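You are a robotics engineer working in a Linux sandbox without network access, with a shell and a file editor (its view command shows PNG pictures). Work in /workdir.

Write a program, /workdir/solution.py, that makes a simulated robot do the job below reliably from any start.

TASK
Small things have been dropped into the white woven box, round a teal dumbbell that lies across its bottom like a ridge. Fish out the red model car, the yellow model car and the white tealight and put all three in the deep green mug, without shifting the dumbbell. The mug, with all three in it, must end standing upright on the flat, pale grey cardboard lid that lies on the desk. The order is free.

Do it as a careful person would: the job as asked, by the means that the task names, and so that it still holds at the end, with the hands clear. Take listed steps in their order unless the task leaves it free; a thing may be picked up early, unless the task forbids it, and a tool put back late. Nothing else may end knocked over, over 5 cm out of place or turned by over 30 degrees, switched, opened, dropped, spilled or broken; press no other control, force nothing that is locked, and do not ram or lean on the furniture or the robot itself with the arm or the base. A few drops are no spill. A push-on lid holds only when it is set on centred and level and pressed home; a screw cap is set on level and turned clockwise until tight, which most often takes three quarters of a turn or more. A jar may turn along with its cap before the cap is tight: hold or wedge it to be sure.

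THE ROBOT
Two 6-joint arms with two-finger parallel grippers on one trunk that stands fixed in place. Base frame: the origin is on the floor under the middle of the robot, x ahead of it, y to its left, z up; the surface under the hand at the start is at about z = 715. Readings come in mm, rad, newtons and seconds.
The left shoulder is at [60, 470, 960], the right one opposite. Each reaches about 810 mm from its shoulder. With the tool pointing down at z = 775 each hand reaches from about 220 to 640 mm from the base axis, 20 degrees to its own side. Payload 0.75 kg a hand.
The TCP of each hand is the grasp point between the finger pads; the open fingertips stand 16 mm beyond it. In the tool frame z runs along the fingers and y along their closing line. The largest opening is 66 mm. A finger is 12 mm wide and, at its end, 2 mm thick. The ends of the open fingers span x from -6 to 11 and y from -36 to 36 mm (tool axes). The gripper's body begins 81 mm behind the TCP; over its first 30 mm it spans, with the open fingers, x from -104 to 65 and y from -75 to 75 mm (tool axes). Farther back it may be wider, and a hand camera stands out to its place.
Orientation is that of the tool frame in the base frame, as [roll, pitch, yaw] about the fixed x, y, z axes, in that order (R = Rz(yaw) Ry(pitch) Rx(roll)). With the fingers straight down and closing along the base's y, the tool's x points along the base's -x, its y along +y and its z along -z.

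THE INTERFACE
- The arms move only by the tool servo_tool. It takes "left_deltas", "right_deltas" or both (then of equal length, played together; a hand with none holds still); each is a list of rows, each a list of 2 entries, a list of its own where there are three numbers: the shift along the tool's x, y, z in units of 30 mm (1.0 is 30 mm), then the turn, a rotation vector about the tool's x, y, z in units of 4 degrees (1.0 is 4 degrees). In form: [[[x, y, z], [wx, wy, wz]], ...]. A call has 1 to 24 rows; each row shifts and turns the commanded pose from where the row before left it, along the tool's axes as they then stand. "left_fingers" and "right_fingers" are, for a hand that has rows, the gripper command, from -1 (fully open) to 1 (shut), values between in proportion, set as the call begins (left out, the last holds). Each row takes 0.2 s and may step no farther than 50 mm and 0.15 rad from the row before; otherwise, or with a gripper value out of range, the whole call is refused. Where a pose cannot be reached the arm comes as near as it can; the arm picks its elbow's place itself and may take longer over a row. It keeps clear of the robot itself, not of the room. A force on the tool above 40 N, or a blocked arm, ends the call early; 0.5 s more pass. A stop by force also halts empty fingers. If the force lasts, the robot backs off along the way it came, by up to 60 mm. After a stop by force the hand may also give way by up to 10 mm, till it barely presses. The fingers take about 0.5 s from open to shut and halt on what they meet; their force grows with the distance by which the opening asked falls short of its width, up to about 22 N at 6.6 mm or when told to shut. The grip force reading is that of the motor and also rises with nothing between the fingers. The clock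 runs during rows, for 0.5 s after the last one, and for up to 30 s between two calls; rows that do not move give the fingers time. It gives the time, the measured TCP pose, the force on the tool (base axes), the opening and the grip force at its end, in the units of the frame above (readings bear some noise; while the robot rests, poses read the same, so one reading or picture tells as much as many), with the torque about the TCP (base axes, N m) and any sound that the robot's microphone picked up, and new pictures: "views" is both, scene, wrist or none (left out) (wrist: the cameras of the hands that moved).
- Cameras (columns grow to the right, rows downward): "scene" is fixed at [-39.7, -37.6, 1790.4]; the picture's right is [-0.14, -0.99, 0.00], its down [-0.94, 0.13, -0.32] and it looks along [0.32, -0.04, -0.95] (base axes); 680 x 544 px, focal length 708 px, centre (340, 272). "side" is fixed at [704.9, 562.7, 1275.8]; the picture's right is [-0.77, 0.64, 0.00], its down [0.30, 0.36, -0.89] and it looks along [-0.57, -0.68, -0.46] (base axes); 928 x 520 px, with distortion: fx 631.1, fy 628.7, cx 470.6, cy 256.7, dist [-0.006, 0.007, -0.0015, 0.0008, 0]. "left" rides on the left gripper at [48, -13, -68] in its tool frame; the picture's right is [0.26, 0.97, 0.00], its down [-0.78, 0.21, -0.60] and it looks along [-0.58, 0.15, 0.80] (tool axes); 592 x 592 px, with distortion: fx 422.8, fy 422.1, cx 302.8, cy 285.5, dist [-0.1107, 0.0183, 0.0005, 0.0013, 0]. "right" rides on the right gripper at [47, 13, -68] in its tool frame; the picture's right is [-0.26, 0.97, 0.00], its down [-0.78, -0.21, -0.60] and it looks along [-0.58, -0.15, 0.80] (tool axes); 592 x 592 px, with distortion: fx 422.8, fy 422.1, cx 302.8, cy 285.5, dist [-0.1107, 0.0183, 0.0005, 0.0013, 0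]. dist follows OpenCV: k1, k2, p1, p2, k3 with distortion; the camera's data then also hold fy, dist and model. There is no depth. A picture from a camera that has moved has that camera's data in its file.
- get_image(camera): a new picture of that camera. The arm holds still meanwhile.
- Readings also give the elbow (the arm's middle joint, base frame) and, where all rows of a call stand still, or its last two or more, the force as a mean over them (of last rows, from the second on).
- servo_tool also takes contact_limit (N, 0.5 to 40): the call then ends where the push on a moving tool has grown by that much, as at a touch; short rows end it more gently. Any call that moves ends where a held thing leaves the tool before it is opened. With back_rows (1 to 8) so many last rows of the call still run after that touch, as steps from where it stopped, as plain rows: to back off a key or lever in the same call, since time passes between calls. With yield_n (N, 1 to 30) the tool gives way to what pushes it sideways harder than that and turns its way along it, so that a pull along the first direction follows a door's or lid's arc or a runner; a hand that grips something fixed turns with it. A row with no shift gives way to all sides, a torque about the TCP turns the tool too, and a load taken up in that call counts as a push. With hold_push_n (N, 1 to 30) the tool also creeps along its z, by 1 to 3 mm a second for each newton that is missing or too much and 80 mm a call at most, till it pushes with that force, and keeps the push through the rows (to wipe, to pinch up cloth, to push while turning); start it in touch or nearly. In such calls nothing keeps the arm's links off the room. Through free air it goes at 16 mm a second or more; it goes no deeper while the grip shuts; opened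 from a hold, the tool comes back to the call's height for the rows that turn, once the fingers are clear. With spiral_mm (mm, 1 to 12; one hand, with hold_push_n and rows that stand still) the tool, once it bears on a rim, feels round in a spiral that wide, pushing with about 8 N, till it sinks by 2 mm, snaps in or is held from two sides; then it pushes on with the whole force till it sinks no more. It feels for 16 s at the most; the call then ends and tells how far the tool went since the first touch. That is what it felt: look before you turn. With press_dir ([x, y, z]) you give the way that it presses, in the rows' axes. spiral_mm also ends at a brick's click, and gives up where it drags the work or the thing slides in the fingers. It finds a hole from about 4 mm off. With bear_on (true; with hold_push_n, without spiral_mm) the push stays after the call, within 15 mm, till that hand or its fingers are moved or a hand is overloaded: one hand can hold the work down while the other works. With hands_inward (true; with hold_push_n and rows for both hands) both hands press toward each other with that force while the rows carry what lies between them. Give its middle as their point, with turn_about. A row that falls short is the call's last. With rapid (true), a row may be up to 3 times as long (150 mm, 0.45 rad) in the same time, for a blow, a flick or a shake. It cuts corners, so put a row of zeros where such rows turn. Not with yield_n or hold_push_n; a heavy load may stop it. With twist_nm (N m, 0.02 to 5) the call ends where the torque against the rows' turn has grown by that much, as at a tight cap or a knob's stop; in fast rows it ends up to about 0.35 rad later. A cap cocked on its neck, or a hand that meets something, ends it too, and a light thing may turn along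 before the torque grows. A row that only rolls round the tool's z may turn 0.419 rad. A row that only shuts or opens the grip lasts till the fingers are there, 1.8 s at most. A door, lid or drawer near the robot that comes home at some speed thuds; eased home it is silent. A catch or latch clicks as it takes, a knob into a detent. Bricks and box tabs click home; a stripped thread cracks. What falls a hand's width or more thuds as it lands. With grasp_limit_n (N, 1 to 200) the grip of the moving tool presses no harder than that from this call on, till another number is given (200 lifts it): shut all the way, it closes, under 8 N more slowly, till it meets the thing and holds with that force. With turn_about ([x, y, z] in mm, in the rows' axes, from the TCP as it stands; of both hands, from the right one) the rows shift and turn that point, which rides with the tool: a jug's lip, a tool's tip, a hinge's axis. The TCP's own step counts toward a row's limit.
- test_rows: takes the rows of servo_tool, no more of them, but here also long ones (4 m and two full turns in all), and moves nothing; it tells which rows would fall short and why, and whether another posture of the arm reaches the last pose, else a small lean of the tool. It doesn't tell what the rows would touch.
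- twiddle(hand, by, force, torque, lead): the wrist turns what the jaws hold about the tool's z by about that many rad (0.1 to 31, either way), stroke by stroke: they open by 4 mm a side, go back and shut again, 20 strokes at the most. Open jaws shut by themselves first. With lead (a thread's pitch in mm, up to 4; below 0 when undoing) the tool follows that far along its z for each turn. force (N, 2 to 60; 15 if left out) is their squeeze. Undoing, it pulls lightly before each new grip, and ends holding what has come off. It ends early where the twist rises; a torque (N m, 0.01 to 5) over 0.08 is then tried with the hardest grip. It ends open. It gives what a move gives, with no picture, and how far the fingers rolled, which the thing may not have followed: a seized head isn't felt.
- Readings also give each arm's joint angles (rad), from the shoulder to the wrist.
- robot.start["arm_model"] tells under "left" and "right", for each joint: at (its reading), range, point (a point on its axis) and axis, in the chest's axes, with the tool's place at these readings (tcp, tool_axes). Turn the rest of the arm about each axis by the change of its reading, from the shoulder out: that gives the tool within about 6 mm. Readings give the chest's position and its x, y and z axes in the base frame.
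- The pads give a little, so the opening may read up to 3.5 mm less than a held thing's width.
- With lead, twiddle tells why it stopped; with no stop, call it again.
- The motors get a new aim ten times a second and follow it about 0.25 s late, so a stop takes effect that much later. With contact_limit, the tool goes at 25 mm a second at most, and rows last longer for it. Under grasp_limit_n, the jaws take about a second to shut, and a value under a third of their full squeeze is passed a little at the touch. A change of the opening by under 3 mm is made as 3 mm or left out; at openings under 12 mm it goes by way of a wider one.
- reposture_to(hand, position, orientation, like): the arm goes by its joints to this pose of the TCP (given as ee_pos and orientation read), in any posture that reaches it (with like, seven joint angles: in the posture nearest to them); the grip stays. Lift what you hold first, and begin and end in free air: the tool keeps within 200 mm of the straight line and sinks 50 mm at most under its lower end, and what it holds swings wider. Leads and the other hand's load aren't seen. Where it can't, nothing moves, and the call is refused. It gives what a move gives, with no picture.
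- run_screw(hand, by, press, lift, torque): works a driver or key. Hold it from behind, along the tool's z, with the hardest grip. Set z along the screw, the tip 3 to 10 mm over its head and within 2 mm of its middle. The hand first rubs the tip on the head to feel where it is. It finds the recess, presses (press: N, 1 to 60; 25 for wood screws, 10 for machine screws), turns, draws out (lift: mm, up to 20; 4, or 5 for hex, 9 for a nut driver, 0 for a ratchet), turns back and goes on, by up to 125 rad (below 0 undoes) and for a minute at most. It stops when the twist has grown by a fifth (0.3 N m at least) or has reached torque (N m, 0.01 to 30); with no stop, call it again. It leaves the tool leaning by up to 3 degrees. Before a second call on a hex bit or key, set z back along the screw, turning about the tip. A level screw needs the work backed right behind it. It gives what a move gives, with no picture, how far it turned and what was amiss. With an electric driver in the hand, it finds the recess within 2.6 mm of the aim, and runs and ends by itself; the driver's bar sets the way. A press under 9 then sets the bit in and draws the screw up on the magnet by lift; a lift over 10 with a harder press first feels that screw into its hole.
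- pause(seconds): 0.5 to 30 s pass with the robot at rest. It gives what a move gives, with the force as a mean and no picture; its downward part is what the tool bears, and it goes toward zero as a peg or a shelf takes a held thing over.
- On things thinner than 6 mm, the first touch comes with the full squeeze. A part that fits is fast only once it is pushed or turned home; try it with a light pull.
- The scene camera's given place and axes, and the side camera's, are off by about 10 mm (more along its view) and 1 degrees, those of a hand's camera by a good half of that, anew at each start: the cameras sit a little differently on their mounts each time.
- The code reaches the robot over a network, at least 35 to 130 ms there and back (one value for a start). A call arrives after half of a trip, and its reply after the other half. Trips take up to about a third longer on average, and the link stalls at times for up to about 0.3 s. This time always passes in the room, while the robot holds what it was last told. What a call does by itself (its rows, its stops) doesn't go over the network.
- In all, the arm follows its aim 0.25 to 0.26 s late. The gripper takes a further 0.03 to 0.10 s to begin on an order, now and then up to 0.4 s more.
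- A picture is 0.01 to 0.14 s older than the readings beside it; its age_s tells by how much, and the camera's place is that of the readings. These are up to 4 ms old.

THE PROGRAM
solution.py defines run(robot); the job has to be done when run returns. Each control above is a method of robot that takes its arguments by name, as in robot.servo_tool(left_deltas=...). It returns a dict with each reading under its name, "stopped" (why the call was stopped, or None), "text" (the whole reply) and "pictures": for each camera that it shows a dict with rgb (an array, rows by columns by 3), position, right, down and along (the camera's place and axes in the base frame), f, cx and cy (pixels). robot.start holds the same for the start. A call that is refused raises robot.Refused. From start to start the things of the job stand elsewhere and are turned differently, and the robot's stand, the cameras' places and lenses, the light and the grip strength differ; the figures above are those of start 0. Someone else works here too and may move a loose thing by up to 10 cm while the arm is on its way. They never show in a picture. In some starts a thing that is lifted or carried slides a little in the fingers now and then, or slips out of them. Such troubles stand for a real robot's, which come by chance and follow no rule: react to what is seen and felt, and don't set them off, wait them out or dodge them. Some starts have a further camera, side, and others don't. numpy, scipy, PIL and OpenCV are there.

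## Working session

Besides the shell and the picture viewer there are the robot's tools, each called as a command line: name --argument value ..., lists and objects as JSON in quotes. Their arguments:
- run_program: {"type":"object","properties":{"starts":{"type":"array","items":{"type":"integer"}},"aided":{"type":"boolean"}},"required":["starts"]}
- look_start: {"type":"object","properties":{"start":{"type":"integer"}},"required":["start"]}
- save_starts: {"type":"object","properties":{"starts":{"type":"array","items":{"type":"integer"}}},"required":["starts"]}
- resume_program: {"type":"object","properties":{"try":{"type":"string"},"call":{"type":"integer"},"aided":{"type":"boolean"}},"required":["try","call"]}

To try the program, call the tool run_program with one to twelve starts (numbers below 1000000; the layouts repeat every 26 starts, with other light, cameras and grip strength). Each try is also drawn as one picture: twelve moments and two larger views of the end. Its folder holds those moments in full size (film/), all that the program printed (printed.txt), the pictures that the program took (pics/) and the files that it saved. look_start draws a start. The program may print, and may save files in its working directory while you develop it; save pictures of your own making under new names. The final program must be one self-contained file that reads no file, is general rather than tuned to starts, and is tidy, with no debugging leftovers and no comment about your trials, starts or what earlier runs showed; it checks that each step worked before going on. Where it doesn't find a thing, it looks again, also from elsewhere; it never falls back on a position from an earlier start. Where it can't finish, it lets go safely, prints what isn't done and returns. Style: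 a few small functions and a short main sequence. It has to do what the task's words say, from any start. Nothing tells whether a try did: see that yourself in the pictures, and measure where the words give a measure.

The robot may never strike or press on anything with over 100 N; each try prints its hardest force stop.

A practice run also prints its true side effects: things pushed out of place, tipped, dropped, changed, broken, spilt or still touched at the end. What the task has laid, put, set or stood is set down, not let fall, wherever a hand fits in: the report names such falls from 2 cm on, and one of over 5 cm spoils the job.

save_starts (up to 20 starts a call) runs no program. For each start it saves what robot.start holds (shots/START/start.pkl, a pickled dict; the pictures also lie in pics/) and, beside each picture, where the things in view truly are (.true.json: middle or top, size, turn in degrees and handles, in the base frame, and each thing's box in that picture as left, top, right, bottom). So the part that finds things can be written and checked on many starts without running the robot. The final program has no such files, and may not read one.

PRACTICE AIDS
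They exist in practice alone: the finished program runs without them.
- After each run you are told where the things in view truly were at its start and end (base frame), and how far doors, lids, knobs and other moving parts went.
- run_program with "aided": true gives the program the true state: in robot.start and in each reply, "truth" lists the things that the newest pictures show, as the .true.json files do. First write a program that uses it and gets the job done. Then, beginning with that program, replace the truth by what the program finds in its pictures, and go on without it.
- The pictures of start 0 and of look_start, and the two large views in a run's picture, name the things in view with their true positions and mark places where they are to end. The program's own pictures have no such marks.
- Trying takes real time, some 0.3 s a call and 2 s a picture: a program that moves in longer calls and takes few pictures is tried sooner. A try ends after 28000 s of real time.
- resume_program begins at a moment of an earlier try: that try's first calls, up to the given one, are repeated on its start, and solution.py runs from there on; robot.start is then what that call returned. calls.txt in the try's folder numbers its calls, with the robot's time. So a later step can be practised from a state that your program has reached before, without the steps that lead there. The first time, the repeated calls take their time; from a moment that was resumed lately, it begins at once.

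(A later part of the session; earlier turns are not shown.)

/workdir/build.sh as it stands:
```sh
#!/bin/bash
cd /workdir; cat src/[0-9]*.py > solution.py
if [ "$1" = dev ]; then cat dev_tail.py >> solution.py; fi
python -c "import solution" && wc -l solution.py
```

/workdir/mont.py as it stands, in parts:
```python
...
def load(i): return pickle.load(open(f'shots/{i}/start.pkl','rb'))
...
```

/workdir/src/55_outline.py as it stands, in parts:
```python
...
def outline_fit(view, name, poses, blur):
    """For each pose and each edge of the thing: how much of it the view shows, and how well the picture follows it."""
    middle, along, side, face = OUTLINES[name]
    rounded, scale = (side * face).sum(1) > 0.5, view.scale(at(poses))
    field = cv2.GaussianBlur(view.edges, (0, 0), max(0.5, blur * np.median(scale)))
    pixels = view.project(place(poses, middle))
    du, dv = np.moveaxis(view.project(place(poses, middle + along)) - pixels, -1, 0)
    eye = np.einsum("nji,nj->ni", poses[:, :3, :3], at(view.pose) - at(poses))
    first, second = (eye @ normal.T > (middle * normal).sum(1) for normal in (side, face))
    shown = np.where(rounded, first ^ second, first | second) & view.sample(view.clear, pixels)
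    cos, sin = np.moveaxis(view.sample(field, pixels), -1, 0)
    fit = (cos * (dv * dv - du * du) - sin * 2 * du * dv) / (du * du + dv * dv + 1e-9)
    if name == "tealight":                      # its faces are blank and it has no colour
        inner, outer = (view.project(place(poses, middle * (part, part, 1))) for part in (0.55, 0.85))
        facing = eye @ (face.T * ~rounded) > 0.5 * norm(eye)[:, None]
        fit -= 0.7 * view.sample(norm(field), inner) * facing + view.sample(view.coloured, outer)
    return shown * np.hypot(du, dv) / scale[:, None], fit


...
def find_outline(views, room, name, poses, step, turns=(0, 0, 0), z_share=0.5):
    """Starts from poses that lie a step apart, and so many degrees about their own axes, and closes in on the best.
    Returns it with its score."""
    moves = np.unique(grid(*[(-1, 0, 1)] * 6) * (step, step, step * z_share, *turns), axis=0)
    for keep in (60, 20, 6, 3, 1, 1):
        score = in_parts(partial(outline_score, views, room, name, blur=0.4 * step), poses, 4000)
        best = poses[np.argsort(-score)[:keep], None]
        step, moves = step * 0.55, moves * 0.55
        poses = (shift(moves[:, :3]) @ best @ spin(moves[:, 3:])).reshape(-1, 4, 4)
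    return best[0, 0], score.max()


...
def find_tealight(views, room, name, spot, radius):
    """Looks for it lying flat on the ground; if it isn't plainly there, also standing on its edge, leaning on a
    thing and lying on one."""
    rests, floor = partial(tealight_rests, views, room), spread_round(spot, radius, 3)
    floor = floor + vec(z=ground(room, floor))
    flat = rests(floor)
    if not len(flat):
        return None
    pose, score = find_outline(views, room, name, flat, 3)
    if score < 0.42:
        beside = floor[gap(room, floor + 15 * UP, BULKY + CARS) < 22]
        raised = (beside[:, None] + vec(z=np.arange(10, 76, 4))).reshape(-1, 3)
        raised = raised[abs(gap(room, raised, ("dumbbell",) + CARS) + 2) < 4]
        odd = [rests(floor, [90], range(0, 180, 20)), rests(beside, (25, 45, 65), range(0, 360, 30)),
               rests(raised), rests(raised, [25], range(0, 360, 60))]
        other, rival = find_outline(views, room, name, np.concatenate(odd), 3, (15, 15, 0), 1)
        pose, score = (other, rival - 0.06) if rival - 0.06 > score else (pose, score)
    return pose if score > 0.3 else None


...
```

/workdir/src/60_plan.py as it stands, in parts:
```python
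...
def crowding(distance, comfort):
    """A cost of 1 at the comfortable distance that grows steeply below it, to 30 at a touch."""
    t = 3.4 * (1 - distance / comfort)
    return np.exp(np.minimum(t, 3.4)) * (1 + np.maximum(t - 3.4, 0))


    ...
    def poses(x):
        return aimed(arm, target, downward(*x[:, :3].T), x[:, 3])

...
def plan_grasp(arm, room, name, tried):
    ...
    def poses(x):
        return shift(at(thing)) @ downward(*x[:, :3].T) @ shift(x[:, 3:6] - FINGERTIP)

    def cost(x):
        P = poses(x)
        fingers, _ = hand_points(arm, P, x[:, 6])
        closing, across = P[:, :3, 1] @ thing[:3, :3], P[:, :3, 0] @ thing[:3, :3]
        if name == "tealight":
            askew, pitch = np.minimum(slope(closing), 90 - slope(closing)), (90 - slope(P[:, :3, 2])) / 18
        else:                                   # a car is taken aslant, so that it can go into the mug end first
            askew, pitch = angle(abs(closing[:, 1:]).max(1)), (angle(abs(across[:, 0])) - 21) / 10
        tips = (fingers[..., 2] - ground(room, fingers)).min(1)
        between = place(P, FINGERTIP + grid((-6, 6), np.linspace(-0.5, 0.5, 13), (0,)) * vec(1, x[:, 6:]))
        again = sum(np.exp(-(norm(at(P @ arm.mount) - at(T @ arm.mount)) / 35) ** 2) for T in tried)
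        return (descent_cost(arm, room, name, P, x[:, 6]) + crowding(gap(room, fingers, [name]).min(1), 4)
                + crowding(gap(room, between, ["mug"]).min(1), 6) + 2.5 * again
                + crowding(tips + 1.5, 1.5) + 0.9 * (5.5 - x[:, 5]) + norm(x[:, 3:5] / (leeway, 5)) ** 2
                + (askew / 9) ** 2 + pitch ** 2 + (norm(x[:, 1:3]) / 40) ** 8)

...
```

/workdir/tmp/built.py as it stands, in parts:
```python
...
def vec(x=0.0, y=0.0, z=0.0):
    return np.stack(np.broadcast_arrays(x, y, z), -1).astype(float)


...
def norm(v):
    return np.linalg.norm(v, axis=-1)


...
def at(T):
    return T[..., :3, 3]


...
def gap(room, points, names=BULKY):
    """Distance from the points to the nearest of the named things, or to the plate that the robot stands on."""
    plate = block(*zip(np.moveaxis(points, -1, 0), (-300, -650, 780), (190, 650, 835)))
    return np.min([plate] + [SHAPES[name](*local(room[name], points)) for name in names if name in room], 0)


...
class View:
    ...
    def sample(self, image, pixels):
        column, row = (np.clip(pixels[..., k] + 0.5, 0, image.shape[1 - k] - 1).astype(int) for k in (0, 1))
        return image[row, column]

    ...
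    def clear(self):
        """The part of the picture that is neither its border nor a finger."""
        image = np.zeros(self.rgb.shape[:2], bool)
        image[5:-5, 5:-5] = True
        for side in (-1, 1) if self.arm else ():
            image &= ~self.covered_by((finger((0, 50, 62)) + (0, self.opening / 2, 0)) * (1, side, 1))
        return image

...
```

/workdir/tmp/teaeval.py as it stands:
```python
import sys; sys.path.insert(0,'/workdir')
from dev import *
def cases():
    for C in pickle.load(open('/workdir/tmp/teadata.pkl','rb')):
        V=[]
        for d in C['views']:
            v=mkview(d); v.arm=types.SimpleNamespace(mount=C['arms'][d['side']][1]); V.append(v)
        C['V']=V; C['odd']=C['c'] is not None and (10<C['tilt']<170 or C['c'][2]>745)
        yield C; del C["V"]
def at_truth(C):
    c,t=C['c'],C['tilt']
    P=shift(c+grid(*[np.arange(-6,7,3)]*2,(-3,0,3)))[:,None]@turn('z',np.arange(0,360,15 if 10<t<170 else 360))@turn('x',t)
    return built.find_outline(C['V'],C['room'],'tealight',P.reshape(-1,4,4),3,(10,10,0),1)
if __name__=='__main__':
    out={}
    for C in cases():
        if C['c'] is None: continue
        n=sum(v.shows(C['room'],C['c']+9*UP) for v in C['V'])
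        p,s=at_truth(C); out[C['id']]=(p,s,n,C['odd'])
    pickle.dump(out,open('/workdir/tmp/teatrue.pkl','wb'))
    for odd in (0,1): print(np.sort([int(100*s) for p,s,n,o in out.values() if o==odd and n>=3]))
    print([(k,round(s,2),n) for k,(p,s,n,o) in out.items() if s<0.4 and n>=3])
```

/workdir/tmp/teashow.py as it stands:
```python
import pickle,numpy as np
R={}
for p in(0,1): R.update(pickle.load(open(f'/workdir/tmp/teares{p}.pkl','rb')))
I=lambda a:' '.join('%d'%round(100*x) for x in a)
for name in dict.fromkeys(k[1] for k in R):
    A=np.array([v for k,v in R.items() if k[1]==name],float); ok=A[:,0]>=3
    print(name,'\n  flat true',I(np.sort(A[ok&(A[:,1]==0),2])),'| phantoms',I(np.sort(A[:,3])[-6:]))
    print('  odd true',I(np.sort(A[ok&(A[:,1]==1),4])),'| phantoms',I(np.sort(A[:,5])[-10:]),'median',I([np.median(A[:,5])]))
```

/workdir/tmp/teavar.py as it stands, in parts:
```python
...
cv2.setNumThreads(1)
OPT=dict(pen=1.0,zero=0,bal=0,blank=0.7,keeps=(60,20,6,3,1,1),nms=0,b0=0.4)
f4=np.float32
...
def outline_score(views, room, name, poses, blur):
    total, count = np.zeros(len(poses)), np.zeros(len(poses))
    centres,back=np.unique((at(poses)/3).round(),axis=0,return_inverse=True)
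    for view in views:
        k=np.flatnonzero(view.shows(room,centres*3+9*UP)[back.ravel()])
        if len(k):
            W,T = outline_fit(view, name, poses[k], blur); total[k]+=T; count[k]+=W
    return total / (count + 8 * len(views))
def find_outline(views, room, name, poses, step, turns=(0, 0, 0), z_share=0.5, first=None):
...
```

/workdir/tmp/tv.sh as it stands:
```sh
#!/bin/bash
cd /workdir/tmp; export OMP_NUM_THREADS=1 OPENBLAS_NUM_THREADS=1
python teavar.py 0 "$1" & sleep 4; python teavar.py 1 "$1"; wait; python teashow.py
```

```bash
cd /workdir && python - <<'EOF'
p='tmp/teavar.py'; s=open(p).read()
s=s.replace("nms=0,b0=0.4)","nms=0,b0=0.4,sd=0,root=0)")
s=s.replace('''    total, count = np.zeros(len(poses)), np.zeros(len(poses))
    centres''','''    total, count, sq = np.zeros((3,len(poses)))
    centres''')
s=s.replace('''total[k]+=T; count[k]+=W
    return total / (count + 8 * len(views))''','''total[k]+=T; count[k]+=W; sq[k]+=T*T/(W+1e-6)
    sd=np.sqrt(np.maximum(sq/(count+1e-6)-(total/(count+1e-6))**2,0))
    return (total-OPT['sd']*sd*count) / (count + 8 * len(views))''')
open(p,'w').write(s)
EOF
time tmp/tv.sh "{'v':dict(bal=1,nms=6,zero=1,pen=0.2),'sd.5':dict(bal=1,nms=6,zero=1,pen=0.2,sd=0.5),'sd1':dict(bal=1,nms=6,zero=1,pen=0.2,sd=1),'blank1.2':dict(bal=1,nms=6,zero=1,pen=0.2,blank=1.2),'keep':dict(bal=1,nms=6,zero=1,pen=0.2,keeps=(150,30,6,3,1,1)),'nobal':dict(nms=6,zero=1,pen=0.3),'pen.5':dict(bal=1,nms=6,zero=1,pen=0.5)}"
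```

```text
v 
  flat true 23 26 27 31 33 35 37 39 39 40 | phantoms 13 14 15 15 17 19
  odd true -34 32 36 36 36 37 41 41 42 42 42 44 44 46 47 50 51 54 55 61 65 | phantoms 29 30 30 30 31 31 32 32 33 34 median 26
sd.5 
  flat true 18 19 21 23 28 29 31 32 33 38 | phantoms 12 13 14 16 17 23
  odd true -34 30 33 34 34 34 37 37 39 39 39 40 41 41 43 44 50 51 53 59 62 | phantoms 25 26 26 28 28 29 29 30 30 34 median 22
sd1 
  flat true 12 17 18 18 19 24 26 30 31 38 | phantoms 11 11 14 15 15 18
  odd true -33 29 31 31 32 34 34 35 35 37 37 39 39 40 41 43 48 50 53 57 60 | phantoms 24 24 25 25 26 26 27 29 30 33 median 21
blank1.2 
  flat true -4 23 24 24 26 28 32 35 38 40 | phantoms 8 10 10 11 11 13
  odd true -34 32 33 35 36 37 40 41 42 42 42 44 44 46 47 50 50 53 54 61 64 | phantoms 29 30 30 30 31 31 31 32 33 34 median 26
keep 
  flat true 24 26 27 31 33 35 37 39 39 40 | phantoms 14 14 15 15 17 19
  odd true -34 32 36 36 36 37 41 41 42 42 42 44 44 46 47 50 51 54 55 61 65 | phantoms 29 30 30 30 31 31 32 32 33 34 median 26
nobal 
  flat true 34 35 35 39 42 44 45 46 47 47 | phantoms 16 16 17 17 20 27
  odd true -44 35 40 40 42 45 45 45 47 47 48 48 51 51 52 58 59 60 61 67 69 | phantoms 37 37 38 38 38 39 39 39 43 44 median 32
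pen.5 
  flat true 22 23 24 31 33 34 37 38 39 40 | phantoms 9 9 9 10 10 18
  odd true -34 32 34 36 36 37 41 41 42 42 42 44 46 46 47 50 51 54 54 61 65 | phantoms 27 28 30 30 30 30 30 32 33 34 median 24
real	8m11.970s
user	14m33.758s
sys	0m25.384s
```

```bash
cd /workdir && python - <<'EOF'
p='src/55_outline.py'; s=open(p).read()
s=s.replace('''        fit -= 0.7 * view.sample(norm(field), inner) * facing + view.sample(view.coloured, outer)
''','''        fit = np.where(view.sample(view.coloured, outer), -0.3, fit - 0.7 * view.sample(norm(field), inner) * facing)
''')
s=s.replace('''        best = poses[np.argsort(-score)[:keep], None]
''','''        ranked = poses[np.argsort(-score)]
        apart = np.unique(at(ranked) // (2 * step), axis=0, return_index=True)[1]
        best = ranked[np.sort(apart)[:keep], None]
''')
s=s.replace("pose, score = (other, rival - 0.06) if rival - 0.06 > score else (pose, score)","pose, score = (other, rival - 0.1) if rival - 0.1 > score else (pose, score)")
open(p,'w').write(s)
p='src/60_plan.py'; s=open(p).read()
s=s.replace('''np.linspace(-0.5, 0.5, 13), (0,)) * vec(1, x[:, 6:]))''','''np.linspace(-0.5, 0.5, 13), (0, -20)) * vec(1, x[:, 6:], 1))''')
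s=s.replace('''crowding(gap(room, between, ["mug"]).min(1), 6) + 2.5 * again''','''crowding(gap(room, between, ["mug", "dumbbell"]).min(1), 6) + 2.5 * again''')
open(p,'w').write(s)
EOF
cat > tmp/teafinal.py <<'EOF'
from teaeval import *
cv2.setNumThreads(1)
part=int(sys.argv[1]); T=pickle.load(open('/workdir/tmp/teatrue.pkl','rb'))
fo=built.find_outline; sc=[]
def spy(*a,**k):
    r=fo(*a,**k); sc.append(round(float(r[1]),2)); return r
built.find_outline=spy
for i,C in enumerate(cases()):
    if i%2!=part: continue
    sc.clear(); t=time.time(); r=built.find_tealight(C['V'],C['room'],'tealight',C['spot'],170)
    n=T[C['id']][2] if C['id'] in T else -1
    err=None if r is None or C['id'] not in T else round(float(norm(at(r)-at(T[C['id']][0]))))
    tag='ok' if err is not None and err<8 else 'none' if r is None and n<3 else 'MISS' if r is None else 'PHANTOM'
    print(tag,C['id'],'odd' if C['odd'] else 'flat','n',n,'err',err,sc,'%.0fs'%(time.time()-t),flush=True)
EOF
cd tmp; python -c "import teaeval"; export OMP_NUM_THREADS=1 OPENBLAS_NUM_THREADS=1; (timeout 570 python teafinal.py 0 > tf0.txt 2>&1 & sleep 4; timeout 560 python teafinal.py 1 > tf1.txt 2>&1; wait); cat tf0.txt tf1.txt | cut -d' ' -f1 | sort | uniq -c; cat tf0.txt tf1.txt | grep -v "^ok.*flat.*0\.[5-9]" 
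```

```text
      2 MISS
      1 PHANTOM
      5 none
    103 ok
none 016_start59#15 flat n 1 err None [0.1, 0.39] 16s
ok 020_start146#9 flat n 4 err 1 [0.47] 2s
ok 020_start149#10 flat n 3 err 0 [0.39, 0.38] 13s
ok 045_start20042#9 odd n 4 err 0 [0.19, 0.61] 23s
ok 045_start20042#17 odd n 4 err 0 [0.13, 0.49] 22s
MISS 045_start20042#25 odd n 4 err None [0.11, 0.4] 23s
ok 045_start20042#27 odd n 3 err 0 [0.16, 0.51] 20s
none 045_start20043#13 odd n 2 err None [0.14, 0.39] 24s
ok 045_start20043#15 odd n 2 err 4 [0.16, 0.48] 18s
ok 045_start20043#20 odd n 4 err 1 [0.17, 0.47] 22s
ok 045_start20043#25 flat n 4 err 5 [0.34, 0.32] 22s
ok 046_start20044#98 odd n 4 err 1 [0.17, 0.47] 23s
ok 046_start20044#110 odd n 4 err 1 [0.18, 0.4] 23s
ok 046_start20045#50 odd n 4 err 0 [0.13, 0.43] 20s
ok 046_start20045#72 odd n 4 err 0 [0.11, 0.52] 22s
ok 046_start20046#47 flat n 4 err 2 [0.46] 1s
ok 046_start20046#69 flat n 3 err 1 [0.47] 1s
ok 046_start20046#101 flat n 3 err 1 [0.42] 1s
ok 046_start20046#126 odd n 4 err 0 [0.11, 0.59] 13s
PHANTOM 046_start20046#133 odd n 4 err 159 [0.17, 0.44] 14s
ok 046_start20047#211 odd n 3 err 1 [0.14, 0.51] 12s
ok 020_start149#9 flat n 4 err 0 [0.44] 2s
ok 045_start20041#9 odd n 4 err 0 [0.27, 0.69] 22s
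ok 045_start20042#13 odd n 4 err 0 [0.36, 0.66] 23s
ok 045_start20042#21 odd n 4 err 1 [0.2, 0.6] 18s
ok 045_start20042#26 odd n 4 err 0 [0.12, 0.45] 23s
none 045_start20043#14 odd n 0 err None [0.14, 0.37] 16s
ok 045_start20043#16 odd n 4 err 1 [0.12, 0.58] 15s
ok 045_start20043#24 flat n 4 err 1 [0.35, 0.29] 25s
ok 046_start20044#9 flat n 4 err 1 [0.45] 2s
ok 046_start20044#109 odd n 4 err 1 [0.13, 0.45] 20s
ok 046_start20045#61 odd n 4 err 0 [0.13, 0.46] 18s
ok 046_start20045#83 odd n 4 err 0 [0.15, 0.45] 17s
ok 046_start20046#102 flat n 4 err 7 [0.35, 0.37] 14s
none 046_start20046#132 odd n 2 err None [0.08, 0.3] 14s
MISS 046_start20047#9 odd n 4 err None [0.1, 0.35] 14s
ok 046_start20047#26 flat n 4 err 1 [0.47] 1s
ok 046_start20047#137 flat n 4 err 2 [0.48] 2s
none 046_start20047#210 odd n 2 err None [0.09, 0.36] 13s
ok 046_start20047#231 flat n 4 err 1 [0.47] 1s
```

```bash
cd /workdir && ./build.sh && awk 'length>120{print FILENAME": "FNR}' solution.py; python -m pyflakes solution.py 2>/dev/null; cp -r src tmp/src_ctx10a; cp solution.py tmp/solution_ctx10a.py
```

```text
1420 solution.py
```

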